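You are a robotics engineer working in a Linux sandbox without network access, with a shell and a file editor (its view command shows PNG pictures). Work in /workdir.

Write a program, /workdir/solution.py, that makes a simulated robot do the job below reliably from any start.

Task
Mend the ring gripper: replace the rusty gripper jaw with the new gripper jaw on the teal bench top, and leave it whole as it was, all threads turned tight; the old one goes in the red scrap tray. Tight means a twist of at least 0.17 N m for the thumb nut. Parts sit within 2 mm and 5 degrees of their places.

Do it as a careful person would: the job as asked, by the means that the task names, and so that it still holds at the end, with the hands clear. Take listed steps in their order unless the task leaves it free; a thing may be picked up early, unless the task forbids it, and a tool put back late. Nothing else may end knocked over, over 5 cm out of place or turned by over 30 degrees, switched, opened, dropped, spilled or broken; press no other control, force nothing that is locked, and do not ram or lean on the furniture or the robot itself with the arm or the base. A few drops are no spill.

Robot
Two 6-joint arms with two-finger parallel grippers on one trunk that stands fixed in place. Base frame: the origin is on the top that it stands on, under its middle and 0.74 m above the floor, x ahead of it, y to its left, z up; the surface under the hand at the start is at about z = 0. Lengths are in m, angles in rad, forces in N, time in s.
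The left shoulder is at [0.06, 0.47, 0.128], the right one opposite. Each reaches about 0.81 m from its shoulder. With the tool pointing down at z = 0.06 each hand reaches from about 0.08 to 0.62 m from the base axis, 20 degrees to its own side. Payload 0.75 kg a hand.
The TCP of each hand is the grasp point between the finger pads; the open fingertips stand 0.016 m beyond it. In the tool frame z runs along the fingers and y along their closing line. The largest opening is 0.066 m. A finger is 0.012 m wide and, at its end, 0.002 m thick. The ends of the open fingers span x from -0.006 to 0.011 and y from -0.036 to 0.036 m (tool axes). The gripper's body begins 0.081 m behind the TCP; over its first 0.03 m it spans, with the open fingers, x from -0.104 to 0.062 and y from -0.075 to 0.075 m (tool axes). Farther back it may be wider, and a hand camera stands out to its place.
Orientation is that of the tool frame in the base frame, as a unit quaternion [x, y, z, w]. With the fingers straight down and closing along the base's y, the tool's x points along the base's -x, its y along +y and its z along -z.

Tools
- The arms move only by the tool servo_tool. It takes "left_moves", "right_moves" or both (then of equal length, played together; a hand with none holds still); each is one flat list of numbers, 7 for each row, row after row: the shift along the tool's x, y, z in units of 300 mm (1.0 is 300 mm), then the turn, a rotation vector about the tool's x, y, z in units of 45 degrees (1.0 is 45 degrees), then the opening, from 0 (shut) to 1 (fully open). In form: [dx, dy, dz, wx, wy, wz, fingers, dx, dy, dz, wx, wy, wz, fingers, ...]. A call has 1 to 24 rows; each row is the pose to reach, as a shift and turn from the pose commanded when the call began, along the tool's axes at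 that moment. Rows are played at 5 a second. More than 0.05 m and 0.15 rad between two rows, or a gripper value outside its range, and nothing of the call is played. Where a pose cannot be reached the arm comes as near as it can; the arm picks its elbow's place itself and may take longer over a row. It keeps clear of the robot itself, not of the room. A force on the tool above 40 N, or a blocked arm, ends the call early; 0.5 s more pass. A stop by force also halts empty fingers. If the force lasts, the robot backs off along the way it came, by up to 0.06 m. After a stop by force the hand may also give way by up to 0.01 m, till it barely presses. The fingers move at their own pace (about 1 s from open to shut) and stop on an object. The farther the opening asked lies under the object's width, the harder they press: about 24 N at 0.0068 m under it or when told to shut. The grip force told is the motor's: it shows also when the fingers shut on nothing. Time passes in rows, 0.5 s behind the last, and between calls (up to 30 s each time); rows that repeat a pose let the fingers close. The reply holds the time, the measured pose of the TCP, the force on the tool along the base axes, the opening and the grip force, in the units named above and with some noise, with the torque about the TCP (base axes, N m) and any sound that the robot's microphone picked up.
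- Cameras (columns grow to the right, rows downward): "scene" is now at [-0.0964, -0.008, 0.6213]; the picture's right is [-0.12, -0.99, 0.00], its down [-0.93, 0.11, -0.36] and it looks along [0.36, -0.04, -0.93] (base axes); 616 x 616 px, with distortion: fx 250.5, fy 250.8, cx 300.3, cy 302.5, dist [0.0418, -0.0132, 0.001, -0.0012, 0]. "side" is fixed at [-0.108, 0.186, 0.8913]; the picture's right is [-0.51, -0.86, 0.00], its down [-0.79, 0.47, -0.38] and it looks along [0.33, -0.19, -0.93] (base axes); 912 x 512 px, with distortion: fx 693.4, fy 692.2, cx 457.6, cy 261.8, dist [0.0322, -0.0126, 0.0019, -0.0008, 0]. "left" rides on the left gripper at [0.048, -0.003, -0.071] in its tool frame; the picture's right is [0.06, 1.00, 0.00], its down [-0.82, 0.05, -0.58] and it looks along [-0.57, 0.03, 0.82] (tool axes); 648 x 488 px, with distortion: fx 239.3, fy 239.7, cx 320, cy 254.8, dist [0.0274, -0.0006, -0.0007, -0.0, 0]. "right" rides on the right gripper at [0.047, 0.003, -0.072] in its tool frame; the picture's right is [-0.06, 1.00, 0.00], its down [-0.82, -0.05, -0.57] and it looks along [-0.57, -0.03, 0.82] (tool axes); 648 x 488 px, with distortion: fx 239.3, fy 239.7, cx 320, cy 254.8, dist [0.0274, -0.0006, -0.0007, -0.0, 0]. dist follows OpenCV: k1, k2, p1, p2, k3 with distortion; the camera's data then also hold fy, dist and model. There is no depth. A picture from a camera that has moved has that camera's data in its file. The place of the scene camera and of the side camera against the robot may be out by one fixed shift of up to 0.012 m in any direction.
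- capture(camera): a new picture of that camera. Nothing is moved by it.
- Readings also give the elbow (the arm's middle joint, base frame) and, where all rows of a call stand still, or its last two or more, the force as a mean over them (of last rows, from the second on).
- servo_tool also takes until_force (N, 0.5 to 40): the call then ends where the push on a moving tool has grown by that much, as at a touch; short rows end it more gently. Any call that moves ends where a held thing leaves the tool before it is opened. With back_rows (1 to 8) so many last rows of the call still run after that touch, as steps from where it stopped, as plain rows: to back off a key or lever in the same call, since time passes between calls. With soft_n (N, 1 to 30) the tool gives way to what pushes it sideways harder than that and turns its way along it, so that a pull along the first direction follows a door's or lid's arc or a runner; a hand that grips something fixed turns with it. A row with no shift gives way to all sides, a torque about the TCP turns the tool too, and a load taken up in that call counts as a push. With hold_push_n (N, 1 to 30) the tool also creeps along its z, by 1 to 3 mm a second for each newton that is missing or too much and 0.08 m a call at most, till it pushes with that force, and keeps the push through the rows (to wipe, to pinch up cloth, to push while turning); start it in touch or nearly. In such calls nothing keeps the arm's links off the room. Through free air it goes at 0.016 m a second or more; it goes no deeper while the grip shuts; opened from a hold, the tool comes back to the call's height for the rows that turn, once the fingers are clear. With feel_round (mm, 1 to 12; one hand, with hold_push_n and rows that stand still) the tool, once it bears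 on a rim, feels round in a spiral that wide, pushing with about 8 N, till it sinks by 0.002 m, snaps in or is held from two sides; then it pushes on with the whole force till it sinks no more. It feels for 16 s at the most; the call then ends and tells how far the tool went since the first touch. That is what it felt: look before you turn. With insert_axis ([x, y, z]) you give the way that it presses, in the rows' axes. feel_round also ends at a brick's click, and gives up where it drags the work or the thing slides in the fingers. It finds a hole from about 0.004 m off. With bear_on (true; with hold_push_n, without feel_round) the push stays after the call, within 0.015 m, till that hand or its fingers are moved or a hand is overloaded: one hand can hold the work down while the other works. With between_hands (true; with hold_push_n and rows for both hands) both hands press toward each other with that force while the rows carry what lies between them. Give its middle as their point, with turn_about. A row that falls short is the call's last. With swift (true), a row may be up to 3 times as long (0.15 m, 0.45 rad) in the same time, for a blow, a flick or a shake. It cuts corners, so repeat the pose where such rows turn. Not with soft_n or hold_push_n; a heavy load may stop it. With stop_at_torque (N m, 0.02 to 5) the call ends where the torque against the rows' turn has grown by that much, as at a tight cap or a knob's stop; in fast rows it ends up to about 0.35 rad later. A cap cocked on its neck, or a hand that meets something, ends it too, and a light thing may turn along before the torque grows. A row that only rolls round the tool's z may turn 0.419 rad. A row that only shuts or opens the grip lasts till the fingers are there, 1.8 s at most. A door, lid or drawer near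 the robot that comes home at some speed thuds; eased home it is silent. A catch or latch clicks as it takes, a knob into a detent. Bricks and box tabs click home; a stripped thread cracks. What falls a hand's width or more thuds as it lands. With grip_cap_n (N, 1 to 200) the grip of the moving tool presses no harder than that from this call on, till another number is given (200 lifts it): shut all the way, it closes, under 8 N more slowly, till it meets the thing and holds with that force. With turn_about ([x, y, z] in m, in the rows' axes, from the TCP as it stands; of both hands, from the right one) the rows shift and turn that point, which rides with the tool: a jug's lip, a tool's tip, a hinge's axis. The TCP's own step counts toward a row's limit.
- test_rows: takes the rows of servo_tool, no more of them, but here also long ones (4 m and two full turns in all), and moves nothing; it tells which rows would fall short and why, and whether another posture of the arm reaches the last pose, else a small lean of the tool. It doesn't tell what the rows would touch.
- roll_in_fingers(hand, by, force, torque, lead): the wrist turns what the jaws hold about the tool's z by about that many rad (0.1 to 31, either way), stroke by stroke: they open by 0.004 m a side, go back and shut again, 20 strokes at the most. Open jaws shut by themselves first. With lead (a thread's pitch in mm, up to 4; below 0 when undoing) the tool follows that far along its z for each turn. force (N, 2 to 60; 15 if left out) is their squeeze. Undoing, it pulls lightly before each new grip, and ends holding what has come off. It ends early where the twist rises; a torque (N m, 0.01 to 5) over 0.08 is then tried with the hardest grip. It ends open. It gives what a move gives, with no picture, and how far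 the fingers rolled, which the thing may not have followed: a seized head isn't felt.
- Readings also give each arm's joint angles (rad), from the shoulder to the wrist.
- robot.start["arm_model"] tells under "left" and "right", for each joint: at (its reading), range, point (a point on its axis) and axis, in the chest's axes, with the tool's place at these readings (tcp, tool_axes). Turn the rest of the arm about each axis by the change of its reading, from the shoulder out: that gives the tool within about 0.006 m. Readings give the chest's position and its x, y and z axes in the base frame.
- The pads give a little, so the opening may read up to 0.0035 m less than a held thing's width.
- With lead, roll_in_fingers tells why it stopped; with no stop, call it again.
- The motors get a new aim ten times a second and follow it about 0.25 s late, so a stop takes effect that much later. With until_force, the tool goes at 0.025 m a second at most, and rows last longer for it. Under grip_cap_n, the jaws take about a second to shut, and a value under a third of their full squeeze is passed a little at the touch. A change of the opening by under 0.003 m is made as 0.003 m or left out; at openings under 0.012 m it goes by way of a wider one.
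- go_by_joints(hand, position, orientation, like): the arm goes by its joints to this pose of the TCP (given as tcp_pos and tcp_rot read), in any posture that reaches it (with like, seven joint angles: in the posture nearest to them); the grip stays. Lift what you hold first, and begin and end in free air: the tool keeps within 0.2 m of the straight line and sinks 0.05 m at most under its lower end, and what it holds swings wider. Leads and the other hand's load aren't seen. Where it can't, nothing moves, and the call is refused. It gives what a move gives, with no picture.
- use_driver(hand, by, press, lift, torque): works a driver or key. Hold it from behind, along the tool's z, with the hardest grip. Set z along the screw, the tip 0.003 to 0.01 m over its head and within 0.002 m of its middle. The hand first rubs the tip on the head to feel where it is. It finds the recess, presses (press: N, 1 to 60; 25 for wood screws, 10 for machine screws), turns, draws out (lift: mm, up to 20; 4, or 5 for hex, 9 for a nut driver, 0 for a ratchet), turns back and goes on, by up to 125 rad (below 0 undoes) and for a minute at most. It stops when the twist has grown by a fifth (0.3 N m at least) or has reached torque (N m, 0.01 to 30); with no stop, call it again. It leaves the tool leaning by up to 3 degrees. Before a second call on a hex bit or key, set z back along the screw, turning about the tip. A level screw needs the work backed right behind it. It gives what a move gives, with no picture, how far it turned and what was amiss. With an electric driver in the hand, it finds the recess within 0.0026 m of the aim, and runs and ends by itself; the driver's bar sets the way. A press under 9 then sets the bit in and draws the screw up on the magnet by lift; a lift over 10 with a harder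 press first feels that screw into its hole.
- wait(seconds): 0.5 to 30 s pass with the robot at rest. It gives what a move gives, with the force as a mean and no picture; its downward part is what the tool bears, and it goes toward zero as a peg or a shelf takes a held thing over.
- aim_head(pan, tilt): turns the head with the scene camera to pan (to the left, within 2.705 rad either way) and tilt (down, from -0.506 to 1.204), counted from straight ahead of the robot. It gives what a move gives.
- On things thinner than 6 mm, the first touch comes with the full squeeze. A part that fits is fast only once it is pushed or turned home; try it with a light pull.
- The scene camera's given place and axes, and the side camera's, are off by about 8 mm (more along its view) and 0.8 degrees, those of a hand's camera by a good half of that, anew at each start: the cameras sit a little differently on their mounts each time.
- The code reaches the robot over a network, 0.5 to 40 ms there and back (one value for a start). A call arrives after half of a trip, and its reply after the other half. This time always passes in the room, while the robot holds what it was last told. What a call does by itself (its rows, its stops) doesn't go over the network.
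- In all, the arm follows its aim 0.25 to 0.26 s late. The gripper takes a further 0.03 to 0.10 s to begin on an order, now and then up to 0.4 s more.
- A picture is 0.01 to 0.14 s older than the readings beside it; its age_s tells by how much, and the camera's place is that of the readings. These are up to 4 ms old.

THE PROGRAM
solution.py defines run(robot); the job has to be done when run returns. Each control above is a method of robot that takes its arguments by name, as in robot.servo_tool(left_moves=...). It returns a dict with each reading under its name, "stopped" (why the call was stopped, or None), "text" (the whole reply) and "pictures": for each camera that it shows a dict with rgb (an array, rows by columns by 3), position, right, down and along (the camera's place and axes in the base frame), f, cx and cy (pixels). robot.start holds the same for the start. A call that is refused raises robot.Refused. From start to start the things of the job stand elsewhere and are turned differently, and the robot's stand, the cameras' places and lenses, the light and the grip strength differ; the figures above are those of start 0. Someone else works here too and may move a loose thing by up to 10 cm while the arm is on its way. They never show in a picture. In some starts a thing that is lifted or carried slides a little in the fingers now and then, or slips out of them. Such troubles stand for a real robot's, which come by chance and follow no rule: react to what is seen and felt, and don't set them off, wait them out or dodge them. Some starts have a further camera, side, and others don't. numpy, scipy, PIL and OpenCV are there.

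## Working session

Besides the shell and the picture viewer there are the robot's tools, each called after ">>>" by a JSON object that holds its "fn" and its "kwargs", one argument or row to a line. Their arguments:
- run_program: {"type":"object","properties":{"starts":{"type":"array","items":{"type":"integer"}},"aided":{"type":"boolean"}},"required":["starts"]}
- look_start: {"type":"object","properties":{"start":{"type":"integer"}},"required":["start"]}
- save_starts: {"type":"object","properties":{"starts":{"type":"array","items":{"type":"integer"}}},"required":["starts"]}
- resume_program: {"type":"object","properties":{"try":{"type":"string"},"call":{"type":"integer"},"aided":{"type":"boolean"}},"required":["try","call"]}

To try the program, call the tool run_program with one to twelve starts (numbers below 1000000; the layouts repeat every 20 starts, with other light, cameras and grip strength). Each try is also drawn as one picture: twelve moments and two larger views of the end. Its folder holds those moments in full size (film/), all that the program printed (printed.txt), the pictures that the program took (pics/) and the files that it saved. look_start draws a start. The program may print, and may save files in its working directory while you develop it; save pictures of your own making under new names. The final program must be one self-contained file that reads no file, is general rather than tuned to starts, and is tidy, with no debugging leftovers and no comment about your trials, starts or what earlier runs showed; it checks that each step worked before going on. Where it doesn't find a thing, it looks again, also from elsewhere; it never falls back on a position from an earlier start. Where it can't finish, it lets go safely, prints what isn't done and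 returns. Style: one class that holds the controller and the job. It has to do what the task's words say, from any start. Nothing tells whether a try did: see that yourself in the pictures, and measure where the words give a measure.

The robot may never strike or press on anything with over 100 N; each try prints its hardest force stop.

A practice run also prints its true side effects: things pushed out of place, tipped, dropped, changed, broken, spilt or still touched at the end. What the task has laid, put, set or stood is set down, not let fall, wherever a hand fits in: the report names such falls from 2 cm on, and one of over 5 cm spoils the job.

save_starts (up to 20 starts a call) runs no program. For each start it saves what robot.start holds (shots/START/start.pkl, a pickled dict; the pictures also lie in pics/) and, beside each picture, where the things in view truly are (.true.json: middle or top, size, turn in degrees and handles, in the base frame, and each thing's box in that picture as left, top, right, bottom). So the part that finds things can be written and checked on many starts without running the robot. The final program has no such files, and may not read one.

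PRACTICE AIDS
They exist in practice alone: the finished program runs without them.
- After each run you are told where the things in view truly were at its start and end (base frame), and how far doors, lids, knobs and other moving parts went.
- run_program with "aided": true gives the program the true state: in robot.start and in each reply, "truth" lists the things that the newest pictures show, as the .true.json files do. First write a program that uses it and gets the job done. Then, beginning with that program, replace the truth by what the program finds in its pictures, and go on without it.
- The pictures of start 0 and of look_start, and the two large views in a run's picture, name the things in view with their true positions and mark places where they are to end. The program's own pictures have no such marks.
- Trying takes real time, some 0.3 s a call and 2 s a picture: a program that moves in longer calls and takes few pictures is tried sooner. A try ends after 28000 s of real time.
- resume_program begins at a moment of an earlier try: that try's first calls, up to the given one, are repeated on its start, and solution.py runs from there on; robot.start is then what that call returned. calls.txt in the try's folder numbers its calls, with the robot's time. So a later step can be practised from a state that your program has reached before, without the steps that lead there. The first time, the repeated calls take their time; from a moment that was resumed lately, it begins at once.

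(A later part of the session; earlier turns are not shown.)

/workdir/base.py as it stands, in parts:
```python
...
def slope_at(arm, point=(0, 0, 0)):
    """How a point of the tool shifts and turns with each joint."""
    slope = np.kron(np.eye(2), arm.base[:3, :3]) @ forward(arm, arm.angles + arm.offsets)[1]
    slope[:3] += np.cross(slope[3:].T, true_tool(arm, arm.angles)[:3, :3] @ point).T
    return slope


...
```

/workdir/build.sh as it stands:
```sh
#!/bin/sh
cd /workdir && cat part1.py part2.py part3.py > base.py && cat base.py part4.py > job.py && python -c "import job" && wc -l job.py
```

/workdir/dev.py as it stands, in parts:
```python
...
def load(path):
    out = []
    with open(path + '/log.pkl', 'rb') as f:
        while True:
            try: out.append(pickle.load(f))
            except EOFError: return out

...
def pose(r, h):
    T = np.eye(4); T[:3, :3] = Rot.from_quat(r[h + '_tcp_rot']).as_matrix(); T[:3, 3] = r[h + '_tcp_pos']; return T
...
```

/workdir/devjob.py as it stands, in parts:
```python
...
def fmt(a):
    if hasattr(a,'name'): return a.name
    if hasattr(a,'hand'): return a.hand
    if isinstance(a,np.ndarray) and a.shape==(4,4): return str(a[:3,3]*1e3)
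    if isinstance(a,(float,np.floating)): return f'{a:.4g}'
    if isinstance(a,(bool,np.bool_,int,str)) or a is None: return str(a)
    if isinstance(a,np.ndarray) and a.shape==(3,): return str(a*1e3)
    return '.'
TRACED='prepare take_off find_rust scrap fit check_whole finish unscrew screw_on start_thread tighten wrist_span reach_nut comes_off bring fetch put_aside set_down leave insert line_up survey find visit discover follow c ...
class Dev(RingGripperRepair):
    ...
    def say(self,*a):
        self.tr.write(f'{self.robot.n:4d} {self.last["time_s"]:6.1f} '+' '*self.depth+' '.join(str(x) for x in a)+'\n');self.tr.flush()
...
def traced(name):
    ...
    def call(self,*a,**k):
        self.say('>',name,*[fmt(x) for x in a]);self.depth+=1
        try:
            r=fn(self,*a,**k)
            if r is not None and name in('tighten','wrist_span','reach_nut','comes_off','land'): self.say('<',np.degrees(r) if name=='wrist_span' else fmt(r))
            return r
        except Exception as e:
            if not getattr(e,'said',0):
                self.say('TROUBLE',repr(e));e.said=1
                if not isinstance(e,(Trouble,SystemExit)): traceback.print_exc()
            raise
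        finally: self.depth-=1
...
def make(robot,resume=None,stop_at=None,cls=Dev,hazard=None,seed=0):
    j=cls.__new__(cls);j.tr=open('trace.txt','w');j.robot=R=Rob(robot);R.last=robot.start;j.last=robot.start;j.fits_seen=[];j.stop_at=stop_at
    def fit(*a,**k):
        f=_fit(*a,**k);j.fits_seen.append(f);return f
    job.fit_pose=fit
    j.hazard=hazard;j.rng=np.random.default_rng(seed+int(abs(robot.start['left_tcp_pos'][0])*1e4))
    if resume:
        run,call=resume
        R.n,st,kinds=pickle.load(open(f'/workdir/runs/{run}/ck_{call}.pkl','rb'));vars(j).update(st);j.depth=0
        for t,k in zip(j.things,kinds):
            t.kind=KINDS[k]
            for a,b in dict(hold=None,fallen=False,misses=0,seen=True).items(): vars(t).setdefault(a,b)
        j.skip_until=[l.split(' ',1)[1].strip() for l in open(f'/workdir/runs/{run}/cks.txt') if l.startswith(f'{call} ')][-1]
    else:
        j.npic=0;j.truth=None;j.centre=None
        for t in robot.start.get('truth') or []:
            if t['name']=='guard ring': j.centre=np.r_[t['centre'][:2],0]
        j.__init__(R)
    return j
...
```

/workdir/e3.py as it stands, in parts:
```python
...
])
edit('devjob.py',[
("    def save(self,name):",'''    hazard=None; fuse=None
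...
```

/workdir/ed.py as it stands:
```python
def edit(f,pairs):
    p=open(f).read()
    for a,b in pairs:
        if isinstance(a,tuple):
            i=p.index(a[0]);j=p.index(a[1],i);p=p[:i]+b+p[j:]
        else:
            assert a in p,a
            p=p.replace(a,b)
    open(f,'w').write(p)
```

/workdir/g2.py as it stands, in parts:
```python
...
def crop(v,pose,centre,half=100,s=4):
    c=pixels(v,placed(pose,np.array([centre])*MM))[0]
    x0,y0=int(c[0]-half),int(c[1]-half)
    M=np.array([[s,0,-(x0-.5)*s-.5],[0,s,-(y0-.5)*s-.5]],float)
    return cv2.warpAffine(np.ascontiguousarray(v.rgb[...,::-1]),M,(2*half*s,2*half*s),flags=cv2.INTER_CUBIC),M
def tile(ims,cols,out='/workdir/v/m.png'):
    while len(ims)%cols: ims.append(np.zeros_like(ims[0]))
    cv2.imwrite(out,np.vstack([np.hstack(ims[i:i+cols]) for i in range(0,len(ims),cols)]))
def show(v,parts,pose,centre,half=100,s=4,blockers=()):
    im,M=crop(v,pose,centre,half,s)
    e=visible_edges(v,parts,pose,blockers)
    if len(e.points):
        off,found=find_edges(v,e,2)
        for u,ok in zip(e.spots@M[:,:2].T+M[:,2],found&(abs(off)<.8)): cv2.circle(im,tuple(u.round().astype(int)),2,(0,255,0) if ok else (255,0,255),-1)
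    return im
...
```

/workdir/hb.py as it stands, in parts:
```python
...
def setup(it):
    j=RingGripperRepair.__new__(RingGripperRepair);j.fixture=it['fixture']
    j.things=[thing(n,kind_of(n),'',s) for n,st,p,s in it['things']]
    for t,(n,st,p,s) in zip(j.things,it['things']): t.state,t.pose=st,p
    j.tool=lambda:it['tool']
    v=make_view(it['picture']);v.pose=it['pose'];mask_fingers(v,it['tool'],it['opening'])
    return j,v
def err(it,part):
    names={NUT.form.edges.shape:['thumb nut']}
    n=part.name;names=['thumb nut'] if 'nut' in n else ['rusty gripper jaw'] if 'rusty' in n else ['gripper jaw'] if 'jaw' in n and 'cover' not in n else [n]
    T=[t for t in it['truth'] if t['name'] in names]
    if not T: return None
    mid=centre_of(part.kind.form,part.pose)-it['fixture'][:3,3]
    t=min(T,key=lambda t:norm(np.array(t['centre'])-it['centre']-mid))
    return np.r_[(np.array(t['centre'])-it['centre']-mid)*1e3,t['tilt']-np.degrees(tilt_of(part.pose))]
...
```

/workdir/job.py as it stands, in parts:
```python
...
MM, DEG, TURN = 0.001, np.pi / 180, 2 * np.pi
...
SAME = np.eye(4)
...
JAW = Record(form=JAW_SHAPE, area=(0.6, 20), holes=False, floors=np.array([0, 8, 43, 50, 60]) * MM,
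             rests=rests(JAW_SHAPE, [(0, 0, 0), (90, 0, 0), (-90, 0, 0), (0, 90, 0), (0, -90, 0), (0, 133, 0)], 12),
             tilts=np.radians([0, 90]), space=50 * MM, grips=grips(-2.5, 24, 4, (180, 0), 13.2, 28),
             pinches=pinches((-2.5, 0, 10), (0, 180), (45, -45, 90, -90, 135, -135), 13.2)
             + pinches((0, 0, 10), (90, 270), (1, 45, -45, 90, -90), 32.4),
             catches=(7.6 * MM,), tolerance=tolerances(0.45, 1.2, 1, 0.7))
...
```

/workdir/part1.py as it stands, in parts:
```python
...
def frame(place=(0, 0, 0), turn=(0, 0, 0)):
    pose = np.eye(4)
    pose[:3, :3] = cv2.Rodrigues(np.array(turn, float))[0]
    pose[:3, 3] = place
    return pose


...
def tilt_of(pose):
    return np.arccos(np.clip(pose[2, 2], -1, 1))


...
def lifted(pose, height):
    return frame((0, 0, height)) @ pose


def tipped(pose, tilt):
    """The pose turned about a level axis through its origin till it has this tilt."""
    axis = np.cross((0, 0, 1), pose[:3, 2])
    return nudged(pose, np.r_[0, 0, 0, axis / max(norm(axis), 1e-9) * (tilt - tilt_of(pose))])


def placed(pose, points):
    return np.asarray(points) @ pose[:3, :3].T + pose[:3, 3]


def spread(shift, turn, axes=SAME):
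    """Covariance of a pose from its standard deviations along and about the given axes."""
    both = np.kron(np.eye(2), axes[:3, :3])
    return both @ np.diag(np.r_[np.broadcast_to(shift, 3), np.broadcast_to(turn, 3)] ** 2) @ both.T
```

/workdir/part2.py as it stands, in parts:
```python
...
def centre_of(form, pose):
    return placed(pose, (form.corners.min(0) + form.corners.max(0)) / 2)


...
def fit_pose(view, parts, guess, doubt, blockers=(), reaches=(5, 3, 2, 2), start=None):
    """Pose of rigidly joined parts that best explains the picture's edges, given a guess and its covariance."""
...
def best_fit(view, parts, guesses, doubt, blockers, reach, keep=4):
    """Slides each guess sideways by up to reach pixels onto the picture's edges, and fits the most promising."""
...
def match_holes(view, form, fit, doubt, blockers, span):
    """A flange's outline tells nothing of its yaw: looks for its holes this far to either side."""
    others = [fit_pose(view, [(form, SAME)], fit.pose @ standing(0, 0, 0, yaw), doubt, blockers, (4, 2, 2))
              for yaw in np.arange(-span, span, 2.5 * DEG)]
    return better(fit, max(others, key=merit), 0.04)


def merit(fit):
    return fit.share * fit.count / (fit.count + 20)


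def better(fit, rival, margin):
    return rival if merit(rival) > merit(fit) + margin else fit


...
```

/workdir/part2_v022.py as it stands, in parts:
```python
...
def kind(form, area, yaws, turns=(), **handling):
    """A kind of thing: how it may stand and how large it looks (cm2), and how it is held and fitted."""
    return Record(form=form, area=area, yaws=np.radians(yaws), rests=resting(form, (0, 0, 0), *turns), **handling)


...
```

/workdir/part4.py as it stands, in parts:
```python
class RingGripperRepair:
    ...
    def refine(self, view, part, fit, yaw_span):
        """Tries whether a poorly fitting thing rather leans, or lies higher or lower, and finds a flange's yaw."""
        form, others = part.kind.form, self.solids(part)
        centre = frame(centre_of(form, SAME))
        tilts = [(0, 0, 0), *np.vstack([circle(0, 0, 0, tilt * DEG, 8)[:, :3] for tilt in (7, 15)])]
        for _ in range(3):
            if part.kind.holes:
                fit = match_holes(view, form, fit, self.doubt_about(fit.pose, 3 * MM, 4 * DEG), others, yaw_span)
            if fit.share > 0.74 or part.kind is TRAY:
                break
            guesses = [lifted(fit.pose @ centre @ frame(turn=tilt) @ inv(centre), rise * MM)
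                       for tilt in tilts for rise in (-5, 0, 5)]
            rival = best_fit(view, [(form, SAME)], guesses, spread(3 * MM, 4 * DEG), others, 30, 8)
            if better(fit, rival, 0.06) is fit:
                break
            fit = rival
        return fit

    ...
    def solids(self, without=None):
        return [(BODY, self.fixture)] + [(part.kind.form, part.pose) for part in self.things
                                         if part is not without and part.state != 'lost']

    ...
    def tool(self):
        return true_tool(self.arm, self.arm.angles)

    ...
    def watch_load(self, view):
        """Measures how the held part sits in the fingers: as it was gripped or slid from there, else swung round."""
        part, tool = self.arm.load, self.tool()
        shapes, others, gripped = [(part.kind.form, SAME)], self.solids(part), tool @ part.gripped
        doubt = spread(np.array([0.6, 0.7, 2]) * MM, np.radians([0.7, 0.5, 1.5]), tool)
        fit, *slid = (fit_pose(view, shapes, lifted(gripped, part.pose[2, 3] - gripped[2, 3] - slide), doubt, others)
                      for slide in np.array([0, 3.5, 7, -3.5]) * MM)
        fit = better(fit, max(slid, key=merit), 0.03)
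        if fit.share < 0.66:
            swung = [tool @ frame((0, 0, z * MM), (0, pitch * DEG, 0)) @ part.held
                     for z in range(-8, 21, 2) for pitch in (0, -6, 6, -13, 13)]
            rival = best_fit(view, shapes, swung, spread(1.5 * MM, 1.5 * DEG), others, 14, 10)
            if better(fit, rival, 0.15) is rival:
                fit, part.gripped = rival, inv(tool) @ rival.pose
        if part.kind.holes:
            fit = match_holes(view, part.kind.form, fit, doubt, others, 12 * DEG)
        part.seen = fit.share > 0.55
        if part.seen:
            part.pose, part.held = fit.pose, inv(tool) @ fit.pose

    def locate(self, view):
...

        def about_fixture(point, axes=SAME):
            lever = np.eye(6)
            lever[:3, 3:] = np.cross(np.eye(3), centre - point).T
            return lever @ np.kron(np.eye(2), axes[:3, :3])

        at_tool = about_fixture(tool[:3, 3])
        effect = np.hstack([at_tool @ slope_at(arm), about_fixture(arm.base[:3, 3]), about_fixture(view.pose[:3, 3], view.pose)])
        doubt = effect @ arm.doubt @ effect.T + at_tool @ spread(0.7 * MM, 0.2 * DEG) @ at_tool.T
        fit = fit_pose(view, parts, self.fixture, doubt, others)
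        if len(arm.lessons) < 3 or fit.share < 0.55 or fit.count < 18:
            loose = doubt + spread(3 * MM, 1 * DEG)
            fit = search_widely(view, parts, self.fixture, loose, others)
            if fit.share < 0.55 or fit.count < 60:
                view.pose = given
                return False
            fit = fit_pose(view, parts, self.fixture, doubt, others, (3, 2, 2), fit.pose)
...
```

```bash
cd /workdir && sed -n 316,331p runs/024_start16/trace.txt | sed 's/  */ /g' | cut -c1-190; grep -n "look#\(49\|5[0-8]\) " -A1 runs/023_start13/trace.txt | grep "load\|accept" | sed 's/  */ /g' | cut -c1-190;  python - <<'EOF'
from hb import *
S=pickle.load(open('/tmp/held_jaw.pkl','rb'))
# true tilt of the jaw in the first looks, and tool tilt
for name,items in S:
    if name!='new jaw': continue
    row=[]
    for it in items[:3]:
        j,v=setup(it);part=[t for t in j.things if t.state=='held'][0];e=err(it,part)
        row.append((round(e[3]+np.degrees(tilt_of(part.pose))),round(np.degrees(np.arccos(-it['tool'][2,2])),1)))
    print(items[0]['run'][4:],round((inv(it['tool'])@part.pose)[0,3]*1e3),[(a,float(b)) for a,b in row],end=' ; ')
EOF
```

```text
 433 583.1 > travel [240. 451.2 290. ]
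 436 590.8 > travel [119.9 -41. 74.2]
 440 600.3 look#50 loc=True 0.82/51 corr [-0.9 0.1 1.2 -0.1 0.3 0.2]
 440 600.3 > follow . new jaw
 440 600.3 accept new jaw True 0.83/126 [0.3 1.1 2.2 0.1 0.6 0. ] at [-129.9 -20.4 2.4 -0.2 0.6 -135.8] true-est [-0.3 0.5 -2.4] yaw -136.0 tilt 0/1
 446 605.1 look#51 loc=True 0.75/27 corr [-0. -0.3 -0.8 0.1 -0.1 -0. ]
 446 605.1 > follow . new jaw
 446 605.1 accept new jaw True 0.83/149 [-0.7 -1.3 -2.9 0.2 -0.5 0.1] at [-130.6 -21.7 -0.5 0.5 0.7 -135.7] true-est [0.7 2. 0.5] yaw -136.0 tilt 0/1
 448 606.7 grip rank 0 lean 0 right [ 1.4 0.4 1.7 -0. 1.1 -2.5]
 451 609.9 look#52 loc=True 0.73/27 corr [ 0.2 0. 0.1 -0. 0. 0.1]
 load 0.79/120x4 held [ 2.8 0.3 22.2] tilt [-0.9 -0.4] true-est [0.6 1.4 0.9] yaw -135.0 tilt 1/1
 451 609.9 > insert new jaw [251.4 -43.9 42. ]
 451 609.9 > travel [251.3 -46.3 104.2]
 457 624.7 look#53 loc=True 0.78/380 corr [ 0.2 0. 0.6 -0.1 -0.2 -0.1]
 load 0.71/102x14 held [ 2.6 0.4 24.7] tilt [ 1.7 -0.1] to seat [ 0.5 0.6 39. -2.4 0.4 -0. ] true-est [0.1 0.8 0. ] yaw -91.0 tilt 3/2
 460 628.5 > line_up [251.4 -43.9 49.6]
313- load 0.80/52x2 held [ 2.1 0.2 22.1] tilt [-0.2 -0.6] true-est [ 0.6 -0.2 0.3] yaw 139.0 tilt 2/1
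317- load 0.68/46x2 held [ 1.8 0.1 26.7] tilt [ 1.1 -0.1] to seat [ 0.5 -1.5 39.6 -1.5 0.5 0.7] true-est [ 0.2 0.4 -0.6] yaw -89.0 tilt 2/2
320- load 0.91/63x2 held [ 1.8 -0.2 26.6] tilt [1.9 0.5] to seat [-0.5 0.1 10.7 -1.2 0.2 0.1] true-est [ 0.4 -0.1 0.3] yaw -90.0 tilt 1/1
322- load 0.96/66x2 held [ 1.7 -0.1 26.8] tilt [1.9 0.3] to seat [ 0.1 0.2 8.7 -1.1 -0.2 -0.2] true-est [ 0. -0.2 0.3] yaw -90.0 tilt 1/1
324- load 0.93/64x2 held [ 1.7 -0.1 26.8] tilt [1.9 0.4] to seat [ 0.5 -0.5 11.1 -1.4 -0.3 0. ] true-est [-0.4 0.4 -0.1] yaw -90.0 tilt 1/1
333- load 0.90/62x2 held [ 1.9 -0.2 26.7] tilt [1.7 0.5] to seat [ 0.2 0.2 11.5 -1.1 -0.1 0.1] true-est [-0.1 -0.1 0.5] yaw -90.0 tilt 1/1
335- load 0.91/62x2 held [ 1.8 -0.4 26.7] tilt [1.8 1.1] to seat [-0.5 0.7 9.6 -0.7 0.7 -0. ] true-est [ 0.2 -0.5 0.5] yaw -90.0 tilt 1/1
337- load 0.94/66x2 held [ 1.9 -0.4 26.7] tilt [1.7 1.2] to seat [ 1.1 -0.7 9.3 -1. 0.3 -0.2] true-est [-0.2 -0.2 0.7] yaw -90.0 tilt 1/1
352- load 0.87/55x2 held [ 1.8 -0.9 26.6] tilt [1.9 1.5] to seat [-0.7 -0.3 0. -0.3 0.6 -0.8] true-est [ 0.5 -0.4 -0. ] yaw -90.0 tilt 1/1
start0 6 [(0, 0.3), (2, 1.6), (1, 1.3)] ; start13 2 [(1, 1.3), (1, 0.3)] ; start13 2 [(2, 1.9), (2, 0.7), (1, 0.7)] ; start14 2 [(1, 1.0), (0, 0.7), (0, 0.7)] ; start2 2 [(1, 0.6), (1, 0.9), (1, 1.2)] ; start2 2 [(15, 1.4), (15, 0.5), (13, 1.4)] ; start2 17 [(14, 8.9), (23, 14.6)] ; start2 12 [(0, 0.5), (1, 1.1)] ; start2 7 [(0, 0.8), (1, 1.1), (15, 0.5)] ; start4 6 [(0, 0.5), (0, 0.6), (2, 2.0)] ; start4 -4 [(13, 1.0), (32, 17.3)] ; start4 3 [(0, 0.5), (1, 0.5), (0, 0.4)] ; start6 6 [(0, 0.8), (0, 0.8), (0, 0.9)] ; start8 6 [(0, 1.5), (2, 1.2)] ; start8 1 [(0, 0.7), (1, 0.9), (1, 1.3)] ; start9 1 [(0, 0.5), (0, 0.4), (0, 0.1)] ; start1 7 [(1, 1.4), (1, 0.7), (1, 2.2)] ; start1 3 [(9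, 11.5), (0, 2.1), (0, 2.3)] ; start11 6 [(1, 0.9), (0, 0.2), (0, 0.5)] ; start15 7 [(0, 0.7), (1, 1.3), (1, 2.5)] ; start15 6 [(1, 0.4), (1, 0.9), (1, 1.0)] ; start15 7 [(0, 2.6), (1, 2.9), (1, 3.4)] ; start16 6 [(1, 1.4), (2, 1.1), (1, 0.4)] ; start16 0 [(1, 1.6), (3, 0.8), (0, 2.3)] ; start19 2 [(0, 0.4), (0, 0.3), (0, 0.8)] ; start19 3 [(0, 1.2), (1, 1.9), (1, 2.0)] ; start2 3 [(1, 0.6), (1, 0.6), (0, 0.8)] ; start3 2 [(1, 1.3), (1, 0.7)] ; start3 7 [(1, 0.9), (0, 0.0), (2, 2.3)] ; start4 5 [(0, 0.6), (2, 2.5), (2, 2.3)] ; start5 7 [(0, 0.3), (1, 1.2), (1, 0.8)] ; start8 6 [(1, 1.3), (3, 1.0)] ; start8 2 [(0, 0.5), (1, 0.6), (0, 0.5)] ; start9 0 [(1, 0.7), (0, 0.3), (1, 0.6)] ; 
```

```bash
cd /workdir && cat > hw.py <<'EOF'
"""sequential watch_load variants, anchor from the first look"""
from hb import *
import multiprocessing as mp
S=pickle.load(open(f'/tmp/held_{sys.argv[1]}.pkl','rb'))
TIP=frame((0,0,12*MM))
def watch(j,v,part,tool,P):
    sx,sp,sz,margin,reaches,slides,pitches=P
    sh=[(part.kind.form,inv(TIP)@part.gripped)];o=j.solids(part);tip=tool@TIP
    doubt=spread(np.array([sx,.5,sz])*MM,np.radians([.7,sp,1.5]),tool)
    now=tool@part.held@inv(part.gripped)@TIP
    fit=fit_pose(v,sh,tip@frame((0,0,(inv(tip)@now)[2,3])),doubt,o,reaches,now)
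    R=[fit_pose(v,sh,lifted(tip,-z*MM),doubt,o,reaches,lifted(tip,-z*MM)@frame(turn=(0,p*DEG,0))) for z in slides for p in pitches]
    fit=better(fit,max(R,key=merit),margin)
    part.pose=fit.pose@sh[0][1];part.held=inv(tool)@part.pose
    return fit
def one(a):
    i,P=a;name,items=S[i];out=[];g=None
    if items[0]['run']=='023_start2': return []
    for it in items:
        j,v=setup(it);part=[t for t in j.things if t.state=='held'][0];sh=[(part.kind.form,SAME)];o=j.solids(part);tool=it['tool']
        if g is None:
            if tilt_of(part.pose)>8*DEG: return []
            c=frame(centre_of(part.kind.form,SAME));part.pose=tipped(part.pose@c,0)@inv(c);e=err(it,part)
            if e is None or norm(e[:2])>4: return []
            up=lifted(part.pose,np.clip(e[2]-np.clip(e[2],-.7,.7),-9,9)*MM)
            f=fit_pose(v,sh,up,spread(np.array([1,1,.5])*MM,np.radians([.5,.5,1.5]),tool),o);g=held=inv(tool)@f.pose;continue
        part.gripped,part.held=g,held;f=watch(j,v,part,tool,P);held=part.held;e=err(it,part)
        if e is not None: out.append((it['run'],it['n'],name,e,norm(part.pose[:2,3]-j.fixture[:2,3])>.1,f.share,held[:3,3]*1e3,np.degrees(held[:2,2])))
    return out
if __name__=='__main__':
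  pool=mp.Pool(2)
  for P in eval(sys.argv[2]):
    t=time.time();R=sum(pool.map(one,[(i,P) for i in range(len(S))]),[])
    E=np.array([r[3] for r in R]);far=np.array([r[4] for r in R])
    bad=(norm(E[:,:2],axis=1)>np.where(far,7,2.2))|(abs(E[:,2])>np.where(far,3.5,2.2))|(abs(E[:,3])>2.7)
    print(P,len(R),'bad',bad.sum(),'med',np.median(abs(E[~far]),0),'p90',np.percentile(abs(E[~far]),90,0).round(2).tolist(),'share',np.percentile([r[5] for r,b in zip(R,bad) if not b],[0,2,10,50]).round(2).tolist(),f'{(time.time()-t)/len(R)*2:.2f}s')
    if len(sys.argv)>3:
        for r,b in zip(R,bad):
            if b: print('  ',r[0],r[1],r[2],r[3],f'{r[5]:.2f}',r[6],r[7])
EOF
python hw.py jaw "[(sx,sp,1,m,(3,2,2),(-3,0,2,4,6,8),(0,-2,2)) for sx,sp in ((.1,.3),(.2,.6),(.5,.6),(.1,1)) for m in (.03,.08)]"
```

```text
(0.1, 0.3, 1, 0.03, (3, 2, 2), (-3, 0, 2, 4, 6, 8), (0, -2, 2)) 205 bad 9 med [0.3 0.4 0.4 0.4] p90 [0.67, 0.88, 1.5, 0.92] share [0.61, 0.63, 0.69, 0.78] 0.15s
(0.1, 0.3, 1, 0.08, (3, 2, 2), (-3, 0, 2, 4, 6, 8), (0, -2, 2)) 205 bad 10 med [0.3 0.4 0.4 0.4] p90 [0.64, 0.88, 1.56, 0.92] share [0.58, 0.61, 0.67, 0.76] 0.15s
(0.2, 0.6, 1, 0.03, (3, 2, 2), (-3, 0, 2, 4, 6, 8), (0, -2, 2)) 205 bad 8 med [0.3 0.4 0.4 0.5] p90 [0.66, 0.86, 1.32, 1.09] share [0.59, 0.65, 0.7, 0.79] 0.14s
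(0.2, 0.6, 1, 0.08, (3, 2, 2), (-3, 0, 2, 4, 6, 8), (0, -2, 2)) 205 bad 7 med [0.3 0.4 0.4 0.4] p90 [0.62, 0.88, 1.35, 1.07] share [0.57, 0.64, 0.68, 0.78] 0.15s
(0.5, 0.6, 1, 0.03, (3, 2, 2), (-3, 0, 2, 4, 6, 8), (0, -2, 2)) 205 bad 9 med [0.3 0.4 0.4 0.5] p90 [0.68, 0.91, 1.41, 1.14] share [0.62, 0.67, 0.72, 0.8] 0.15s
(0.5, 0.6, 1, 0.08, (3, 2, 2), (-3, 0, 2, 4, 6, 8), (0, -2, 2)) 205 bad 8 med [0.3 0.4 0.5 0.5] p90 [0.64, 1.01, 1.5, 1.06] share [0.58, 0.65, 0.7, 0.79] 0.14s
(0.1, 1, 1, 0.03, (3, 2, 2), (-3, 0, 2, 4, 6, 8), (0, -2, 2)) 205 bad 8 med [0.3 0.4 0.4 0.5] p90 [0.66, 0.87, 1.3, 1.14] share [0.6, 0.65, 0.7, 0.79] 0.14s
(0.1, 1, 1, 0.08, (3, 2, 2), (-3, 0, 2, 4, 6, 8), (0, -2, 2)) 205 bad 7 med [0.3 0.4 0.4 0.4] p90 [0.63, 0.87, 1.44, 1.1] share [0.57, 0.62, 0.68, 0.77] 0.15s
```

```bash
cd /workdir && python hw.py jaw "[(.2,.6,1,.06,(3,2,2),(-3,0,2,4,6,8),(0,-2,2))]" v; python hw.py nut "[(.2,.6,1,.06,(3,2,2),(-3,0,2,4,6,8),(0,-2,2))]" v; python hw.py fl "[(.2,.6,1,.06,(3,2,2),(-3,0,2,4,6,8),(0,-2,2))]" v
```

```text
(0.2, 0.6, 1, 0.06, (3, 2, 2), (-3, 0, 2, 4, 6, 8), (0, -2, 2)) 205 bad 7 med [0.3 0.4 0.4 0.5] p90 [0.62, 0.86, 1.29, 1.09] share [0.6, 0.65, 0.7, 0.78] 0.15s
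   024_start1 70 new jaw [-0.4  0.1  0.1  4.5] 0.72 [ 6.9 -0.4 23.8] [-0.5  1.1]
   024_start16 54 new jaw [-0.2  2.   5.9 -3.2] 0.77 [ 2.2  0.3 29.7] [-0.8 -0.6]
   024_start16 55 new jaw [ 0.1  0.5  5.1 -2.3] 0.71 [ 2.3  0.3 29.3] [-0.5 -0.7]
   024_start16 56 new jaw [-0.1  0.7  5.  -2.4] 0.75 [ 2.2  0.3 29. ] [-0.2 -0.6]
   024_start16 57 new jaw [ 0.2  1.6  5.1 -0.4] 0.74 [ 2.4  0.  29.2] [-0.5 -0.2]
   024_start16 58 new jaw [ 0.   1.3  4.8 -2.2] 0.68 [ 2.4  0.1 29.2] [-0.4 -0.3]
   024_start5 57 new jaw [ 0.5 -0.4  2.4  0. ] 0.74 [ 7.2  0.  23.1] [-0.7  0.1]
(0.2, 0.6, 1, 0.06, (3, 2, 2), (-3, 0, 2, 4, 6, 8), (0, -2, 2)) 217 bad 5 med [0.4 0.3 0.3 0.4] p90 [0.97, 0.97, 0.93, 0.83] share [0.54, 0.66, 0.71, 0.79] 0.12s
   024_start19 97 thumb nut 1 [1.8 0.2 0.  4.6] 0.58 [ 1.1  0.7 24.1] [-0.9  0.1]
   024_start19 98 thumb nut 1 [ 1.6 -0.3 -0.   3.6] 0.70 [ 1.2  0.4 24. ] [-1.1  0.5]
   024_start19 99 thumb nut 1 [ 1.1 -0.3  0.2  4.4] 0.72 [ 1.   0.7 24.1] [-0.9  0.1]
   024_start19 100 thumb nut 1 [ 1.7 -0.1 -0.6  3.2] 0.62 [ 1.1  0.6 23.9] [-1.   0.2]
   024_start4 93 thumb nut 3 [ 0.4  0.5 -0.   2.7] 0.55 [ 1.6 -0.  26.8] [-1.2  0.5]
(0.2, 0.6, 1, 0.06, (3, 2, 2), (-3, 0, 2, 4, 6, 8), (0, -2, 2)) 238 bad 0 med [0.3 0.3 0.3 0.3] p90 [0.48, 0.56, 0.72, 0.52] share [0.76, 0.77, 0.81, 0.87] 0.17s
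```

```bash
cd /workdir && python - <<'EOF'
from hb import *
from g2 import show,tile,crop
S=pickle.load(open('/tmp/held_jaw.pkl','rb'));ims=[];raw=[]
for run,n in (('024_start16',56),('024_start19',66),('024_start15',61)):
    it=[i for s in S for i in s[1] if i['run']==run and i['n']==n][0]
    j,v=setup(it);part=[t for t in j.things if t.state=='held'][0]
    print(err(it,part),(inv(it['tool'])@part.pose)[:3,3]*1e3)
    ims.append(show(v,[(JAW.form,SAME)],part.pose,(0,0,24),90,4)[:,180:540]);ims.append(crop(v,part.pose,(0,0,24),90,4)[0][:,180:540])
tile(ims,6)
EOF
```

```text
[ 0.05 -0.18  0.03 -0.1 ] [ 2.78 -0.29 24.18]
[-0.12 -0.3   1.01  0.58] [ 3.2   0.31 25.59]
[-0.16 -1.24  2.11  0.53] [ 5.9   0.13 25.07]
```

View /workdir/v/m.png

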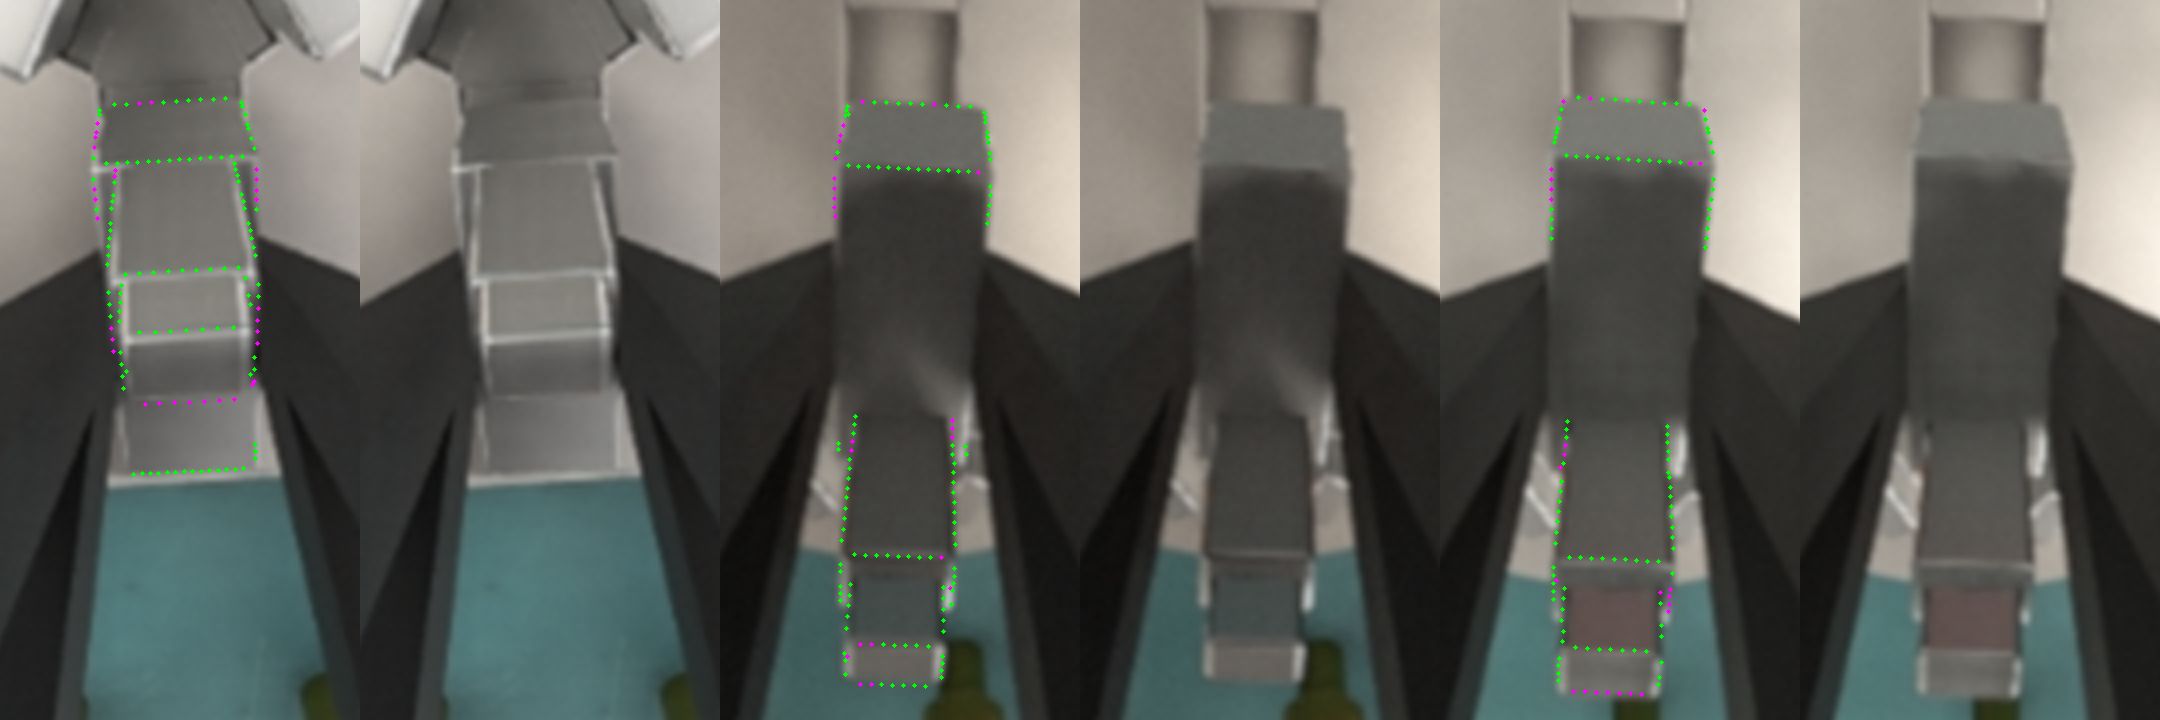

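```bash
cd /workdir && python - <<'EOF'
from ed import edit
edit('hw.py',[("    fit=better(fit,max(R,key=merit),margin)\n","    fit=max([fit]+R,key=lambda f:merit(f)-margin*abs(f.pose[2,3]-now[2,3])/MM)\n")])
EOF
python hw.py jaw "[(.2,.6,1,m,(3,2,2),(-3,0,2,4,6,8),(0,-2,2)) for m in (.015,.025,.035,.05)]" v; python hw.py jaw "[(.2,.8,1,.025,(3,2,2),(-3,0,2,4,6,8),(0,)),(.2,.8,1,.025,(4,3,2,2),(-3,0,3,6,9),(0,))]" v;  python hw.py nut "[(.2,.6,1,.025,(3,2,2),(-3,0,2,4,6,8),(0,-2,2))]"
```

```text
(0.2, 0.6, 1, 0.015, (3, 2, 2), (-3, 0, 2, 4, 6, 8), (0, -2, 2)) 205 bad 7 med [0.3 0.4 0.4 0.5] p90 [0.63, 0.85, 1.2, 1.15] share [0.61, 0.67, 0.71, 0.8] 0.17s
   024_start1 70 new jaw [-0.4  0.1  0.1  4.6] 0.74 [ 6.9 -0.4 23.8] [-0.6  1. ]
   024_start15 74 new jaw [ 0.2 -0.7  2.2  0. ] 0.76 [ 6.7 -0.2 26.5] [-3.9  0.9]
   024_start16 55 new jaw [ 0.1  0.8  5.6 -2.1] 0.73 [ 1.9  0.3 29.8] [-0.3 -0.7]
   024_start16 56 new jaw [-0.1  0.9  5.5 -2.2] 0.75 [ 1.7  0.3 29.5] [ 0.1 -0.6]
   024_start16 57 new jaw [ 0.2  1.6  5.2 -0.5] 0.75 [ 2.4  0.  29.3] [-0.5 -0.2]
   024_start16 58 new jaw [-0.   1.6  5.  -3.2] 0.68 [ 2.5  0.2 29.3] [-1.4 -0.6]
   024_start5 57 new jaw [ 0.5 -0.4  2.5 -0.1] 0.77 [ 7.2  0.  23.2] [-0.9  0.2]
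(0.2, 0.6, 1, 0.025, (3, 2, 2), (-3, 0, 2, 4, 6, 8), (0, -2, 2)) 205 bad 4 med [0.3 0.4 0.4 0.5] p90 [0.64, 0.84, 1.07, 1.07] share [0.61, 0.66, 0.71, 0.8] 0.16s
   024_start1 70 new jaw [-0.4  0.1  0.1  4.6] 0.74 [ 6.9 -0.4 23.8] [-0.6  1. ]
   024_start15 74 new jaw [ 0.2 -0.7  2.2  0. ] 0.76 [ 6.7 -0.2 26.5] [-3.9  0.9]
   024_start16 58 new jaw [ 0.2  2.  -0.3 -5.1] 0.69 [ 3.1 -0.5 23.9] [-3.4  0.5]
   024_start5 57 new jaw [ 0.5 -0.4  2.5 -0.1] 0.77 [ 7.2  0.  23.2] [-0.9  0.2]
(0.2, 0.6, 1, 0.035, (3, 2, 2), (-3, 0, 2, 4, 6, 8), (0, -2, 2)) 205 bad 6 med [0.3 0.4 0.4 0.4] p90 [0.63, 0.85, 1.25, 1.07] share [0.61, 0.66, 0.71, 0.8] 0.16s
   024_start1 70 new jaw [-0.4  0.1  0.1  4.6] 0.74 [ 6.9 -0.4 23.8] [-0.6  1. ]
   024_start15 74 new jaw [ 0.2 -0.7  2.2  0. ] 0.76 [ 6.7 -0.2 26.5] [-3.9  0.9]
   024_start16 44 new jaw [ 0.1  0.2 -2.7  1.6] 0.63 [ 6.7 -0.6 26.8] [-0.9  0. ]
   024_start16 45 new jaw [-0.4  0.3 -2.2  0.1] 0.74 [ 6.7 -0.4 27.2] [-1.3 -0.1]
   024_start16 58 new jaw [ 0.2  2.  -0.3 -5.1] 0.69 [ 3.1 -0.5 23.9] [-3.4  0.5]
   024_start5 57 new jaw [ 0.5 -0.4  2.5 -0.1] 0.77 [ 7.2  0.  23.2] [-0.9  0.2]
(0.2, 0.6, 1, 0.05, (3, 2, 2), (-3, 0, 2, 4, 6, 8), (0, -2, 2)) 205 bad 5 med [0.3 0.4 0.4 0.4] p90 [0.63, 0.84, 1.25, 1.04] share [0.61, 0.66, 0.7, 0.8] 0.15s
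   024_start1 70 new jaw [-0.4  0.1  0.1  4.6] 0.74 [ 6.9 -0.4 23.8] [-0.6  1. ]
   024_start15 74 new jaw [ 0.2 -0.7  2.2  0. ] 0.76 [ 6.7 -0.2 26.5] [-3.9  0.9]
   024_start16 44 new jaw [ 0.1  0.2 -2.7  1.6] 0.63 [ 6.7 -0.6 26.8] [-0.9  0. ]
   024_start16 45 new jaw [-0.4  0.3 -2.2  0.1] 0.74 [ 6.7 -0.4 27.2] [-1.3 -0.1]
   024_start5 57 new jaw [ 0.5 -0.4  2.5 -0.1] 0.77 [ 7.2  0.  23.2] [-0.9  0.2]
(0.2, 0.8, 1, 0.025, (3, 2, 2), (-3, 0, 2, 4, 6, 8), (0,)) 205 bad 3 med [0.3 0.4 0.4 0.5] p90 [0.64, 0.84, 1.29, 1.06] share [0.57, 0.65, 0.69, 0.78] 0.06s
   024_start1 70 new jaw [-0.4  0.2  0.   4.3] 0.74 [ 6.8 -0.4 23.8] [-0.3  1. ]
   024_start15 74 new jaw [ 0.2 -0.8  2.3 -0.3] 0.77 [ 6.7 -0.2 26.6] [-4.2  0.9]
   024_start5 57 new jaw [ 0.5 -0.5  2.5 -0.3] 0.77 [ 7.2  0.  23.2] [-1.   0.2]
(0.2, 0.8, 1, 0.025, (4, 3, 2, 2), (-3, 0, 3, 6, 9), (0,)) 205 bad 2 med [0.3 0.4 0.4 0.5] p90 [0.65, 0.85, 1.2, 1.17] share [0.57, 0.62, 0.67, 0.78] 0.06s
   024_start1 70 new jaw [-0.4  0.2  0.   4.2] 0.72 [ 6.8 -0.4 23.8] [-0.2  1. ]
   024_start5 57 new jaw [ 0.5 -0.4  2.4 -0.1] 0.74 [ 7.2  0.  23.1] [-0.8  0.1]
(0.2, 0.6, 1, 0.025, (3, 2, 2), (-3, 0, 2, 4, 6, 8), (0, -2, 2)) 217 bad 4 med [0.3 0.3 0.4 0.4] p90 [0.99, 0.96, 0.9, 0.8] share [0.55, 0.68, 0.73, 0.81] 0.12s
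```

```bash
cd /workdir && python - <<'EOF'
from ed import edit
edit('part4.py',[
(("        doubt = spread(np.array([0.6, 0.7, 2]) * MM, np.radians([0.7, 0.5, 1.5]), tool)","        if part.kind.holes:\n            fit = match_holes(view, part.kind.form, fit, doubt, others, 12"),
'''        hinge = lever(placed(tool, (0, 0, 12 * MM)), gripped[:3, 3])
        doubt = hinge @ spread(np.array([0.2, 0.5, 1]) * MM, np.radians([0.7, 0.8, 1.5]), tool) @ hinge.T
        starts = [lifted(part.pose, -slide * MM) for slide in (0, -3, 3, 6, 9)]
        fits = [fit_pose(view, shapes, lifted(gripped, start[2, 3] - gripped[2, 3]), doubt, others, (4, 3, 2, 2), start)
                for start in starts]
        fit = max(fits, key=lambda fit: merit(fit) - 0.025 * abs(fit.pose[2, 3] - part.pose[2, 3]) / MM)
        if fit.share < 0.62:
            swung = [tool @ frame((0, 0, z * MM), (0, pitch * DEG, 0)) @ part.held
                     for z in range(-8, 21, 2) for pitch in (0, -6, 6, -13, 13)]
            rival = best_fit(view, shapes, swung, spread(1.5 * MM, 1.5 * DEG), others, 14, 10)
            if better(fit, rival, 0.13) is rival:
                fit, part.gripped = rival, inv(tool) @ rival.pose
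'''),
("part.seen = fit.share > 0.55","part.seen = fit.share > 0.52"),
(("\n        def about_fixture(point, axes=SAME):","        doubt = effect @ arm.doubt"),'''        at_tool = lever(tool[:3, 3], centre)
        effect = np.hstack([at_tool @ slope_at(arm), lever(arm.base[:3, 3], centre),
                            lever(view.pose[:3, 3], centre) @ np.kron(np.eye(2), view.pose[:3, :3])])
'''),
])
edit('part1.py',[("def spread(",'''def lever(pivot, point):
    """The matrix that takes a small shift and turn at pivot to the same motion at point."""
    matrix = np.eye(6)
    matrix[:3, 3:] = np.cross(np.eye(3), point - pivot).T
    return matrix


def spread(''')])
edit('devjob.py',[("dict(hold=None,fallen=False,misses=0,seen=True)","dict(hold=None,fallen=False,misses=0,seen=True,gripped=None)"),
("TRACED='prepare","TRACED='check_seat sits prepare"),("name in('tighten',","name in('sits','tighten',"),
("self.say('<',np.degrees(r) if name=='wrist_span' else fmt(r))","self.say('<',np.degrees(r) if name=='wrist_span' else fmt(r),f'{self.fits_seen[-1].share:.2f}/{self.fits_seen[-1].count}' if name=='sits' else '')")])
EOF
./build.sh; sed -n '/def locate/,/return True/p' part4.py; python hb.py jaw; python hb.py nut | head -2; python hb.py fl; python mock.py
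```

```text
1598 job.py
    def locate(self, view):
        """Corrects the pose of a hand's picture by the ring gripper in it, and learns the arm's errors from that."""
        arm, parts, centre = self.arm, self.assembly(), self.fixture[:3, 3]
        others = [(part.kind.form, part.pose) for part in self.things if part.state not in ('home', 'lost')]
        given, tool = view.pose, inv(arm.shift) @ self.tool()
        view.pose = tool @ arm.mount
        at_tool = lever(tool[:3, 3], centre)
        effect = np.hstack([at_tool @ slope_at(arm), lever(arm.base[:3, 3], centre),
                            lever(view.pose[:3, 3], centre) @ np.kron(np.eye(2), view.pose[:3, :3])])
        doubt = effect @ arm.doubt @ effect.T + at_tool @ spread(0.7 * MM, 0.2 * DEG) @ at_tool.T
        fit = fit_pose(view, parts, self.fixture, doubt, others)
        if len(arm.lessons) < 3 or fit.share < 0.55 or fit.count < 18:
            loose = doubt + spread(3 * MM, 1 * DEG)
            fit = search_widely(view, parts, self.fixture, loose, others)
            if fit.share < 0.55 or fit.count < 60:
                view.pose = given
                return False
            fit = fit_pose(view, parts, self.fixture, doubt, others, (3, 2, 2), fit.pose)
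        view.pose = self.fixture @ inv(fit.pose) @ view.pose
        if not arm.load and all(np.abs(arm.angles - angles).max() > 0.08 for angles in arm.lessons):
            gain = arm.doubt @ effect.T @ inv(doubt)
            change = gain @ gap(self.fixture, self.fixture @ inv(fit.pose) @ self.fixture)
            arm.doubt = arm.doubt - gain @ (doubt - fit.doubt) @ gain.T
            arm.offsets, arm.base = arm.offsets + change[:6], nudged(arm.base, change[6:12])
            arm.mount = arm.mount @ frame(change[12:15], change[15:])
            arm.lessons.append(arm.angles)
        arm.shift = view.pose @ inv(self.tool() @ arm.mount) @ arm.shift
        return True
285 bad 37 median [0.3 0.4 0.5 0.5] share [0.64, 0.69, 0.79] count 112.0 12s
step scatter 50/90% [0.1, 0.1, 0.14, 0.16, 0.16] [0.29, 0.25, 0.54, 1.0, 0.45]
('023_start2', 'new jaw') [48, 49, 50, 51, 52, 53, 65, 66] [ -1.8 -10.5  -4.7  14.4] 0.35/45 [ 2.7  1.3 21.2] [0.2 0.9]
('023_start4', 'new jaw') [61, 62] [ 0.8  4.4 17.1 -5.2] 0.62/55 [-4.   0.2 36.2] [17.  -0.8]
('023_start6', 'rusty jaw') [38] [-6.3  1.6  0.1 -0.1] 0.77/122 [ 1.8  0.  23.6] [-0.1  0.1]
('024_start1', 'new jaw') [53, 54, 55, 56, 58, 59, 60, 61, 62, 63, 64, 65, 66, 68, 69, 70, 80, 81, 82] [ 0.7 -0.5  0.8 -4.6] 0.76/102 [ 4.   0.4 24. ] [ 3.1 -0.3]
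('024_start15', 'new jaw') [61] [-0.2 -1.3  2.   0.8] 0.78/104 [ 5.6  0.3 25. ] [-0.7 -0.1]
('024_start16', 'new jaw') [55, 56, 57, 58] [-0.1  0.8  5.7 -2.1] 0.78/114 [ 1.9  0.  29.8] [-0.4  0.4]
('024_start4', 'new jaw') [44] [-0.3  2.2 -0.8 -1.9] 0.80/114 [ 5.5  0.8 24.6] [-1.9 -1.2]
('024_start5', 'new jaw') [57] [ 0.5 -0.4  2.4 -0.1] 0.75/112 [ 7.2 -0.  23.1] [-0.8  0.3]
332 bad 15 median [0.4 0.5 0.4 0.4] share [0.65, 0.69, 0.78] count 42.0 10s
step scatter 50/90% [0.08, 0.05, 0.21, 0.13, 0.12] [0.23, 0.15, 0.57, 0.48, 0.42]
325 bad 0 median [0.3 0.3 0.3 0.3] share [0.76, 0.81, 0.87] count 133.0 24s
step scatter 50/90% [0.02, 0.01, 0.02, 0.03, 0.02] [0.07, 0.05, 0.09, 0.19, 0.11]
0 [149.9  29. ] l tray loose spans [330, 330, 330] | ring l0 l0 l0 r0 | slot l0 l0 r0 | tray r0 r0 | new l0 l0 l1 l1 | view True True free 377 245 2.1
1 [151.9  30. ] l tray loose spans [330, 330, 330] | ring l0 l0 l0 r0 | slot l0 l0 r0 r0 | tray r0 r0 | new l0 l0 l1 l1 | view True True free 372 246 2.0
2 [251.2 -69.1] r tray loose spans [329, 329, 330] | ring r0 r0 r0 | slot r0 r0 | tray r0 r0 | new r0 r1 r1 | view True True free 364 182 2.1
3 [150.2 -71.8] r tray loose spans [330, 330, 330] | ring r0 r0 r0 l0 | slot r0 r0 | tray r0 r0 | new l0 l0 l1 l1 | view True True free 250 109 2.1
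4 [200.4  27.7] l tray loose spans [320, 330, 330] | ring l0 l0 l0 r0 | slot l0 l0 r0 r0 | tray r0 r0 | new r0 r0 r1 | view True True free 448 291 2.1
5 [250.5 130.5] l tray loose spans [330, 330, 330] | ring l0 l0 l0 | slot l0 l0 | tray r0 r0 | new l0 l0 l1 l1 | view True True free 357 189 2.1
6 [250.8  33.4] l tray loose spans [330, 330, 330] | ring l0 l0 l0 r0 | slot l0 l0 r0 r0 | tray r0 r0 | new l0 l0 l1 l1 | view True True free 400 242 2.1
7 [251.   27.4] l tray loose spans [330, 330, 330] | ring l0 l0 l0 r0 | slot l0 l0 r0 r0 | tray r0 r0 | new l0 l0 l1 l1 | view True True free 443 311 2.0
8 [97.8 80.8] l tray loose spans [330, 109, 320] | ring l0 l0 l0 r0 | slot l0 r0 | tray r0 r0 | new l0 l1 l1 l45 | view True True free 331 201 2.1
9 [351.  130.8] l tray loose spans [329, 330, 329] | ring l0 l0 l0 | slot l0 l0 | tray r0 r0 | new l0 l1 l1 l45 | view True True free 354 177 2.1
10 [200.8  28.8] l tray loose spans [320, 330, 330] | ring l0 l0 l0 r0 | slot l0 l0 r0 r0 | tray r0 r0 | new l0 r0 l0 r0 | view True True free 411 263 2.1
11 [199.7  81.5] l tray loose spans [330, 330, 330] | ring l0 l0 l0 | slot l0 l0 r0 r0 | tray r0 r0 | new l0 l0 l1 l1! | view True True free 315 174 2.1
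12 [250.8  32. ] l tray loose spans [330, 330, 330] | ring l0 l0 l0 r0 | slot l0 l0 r0 r0 | tray r0 r0 | new l0 l0 l1 l1 | view True True free 467 315 2.1
13 [300.   79.6] l tray loose spans [330, 330, 330] | ring l0 l0 l0 | slot l0 l0 | tray r0 r0 l0 l0 | new r0 r0 r1 r1 | view True True free 399 286 2.1
14 [150.2 -20.9] r tray loose spans [320, 330, 330] | ring r0 r0 r0 l0 | slot r0 r0 l0 | tray r0 r0 | new l0 l0 l1 l1 | view True True free 332 168 2.1
15 [149.5  80.2] l tray loose spans [330, 330, 330] | ring l0 l0 l0 r0 | slot l0 l0 r0 | tray r0 r0 l0 l0 | new l0 l0 l1 l1 | view True True free 274 152 2.1
16 [251.1 -18.3] r tray loose spans [329, 319, 329] | ring r0 r0 r0 l0 | slot r0 r0 l0 l0 | tray r0 r0 | new l0 l0 l1 l45 | view True True free 381 170 2.1
17 [250.7  29.9] l tray loose spans [330, 330, 330] | ring l0 l0 l0 r0 | slot l0 l0 r0 r0 | tray r0 r0 | new l0 l0 l1 l1 | view True True free 357 184 2.1
18 [150.   29.2] l tray loose spans [330, 330, 330] | ring l0 l0 l0 r0 | slot l0 l0 r0 | tray r0 r0 | new l0 l0 l1 l1 | view True True free 325 191 2.1
19 [200.4  80.5] l tray loose spans [330, 330, 330] | ring l0 l0 l0 | slot l0 l0 r0 r0 | tray r0 r0 | new l0 l1 l1 l45 | view True True free 340 191 2.1
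```

```bash
cd /workdir && cat solution.py
```

```text
import sys; sys.path.insert(0,'/workdir')
from devjob import go
def run(robot): go(robot)
```

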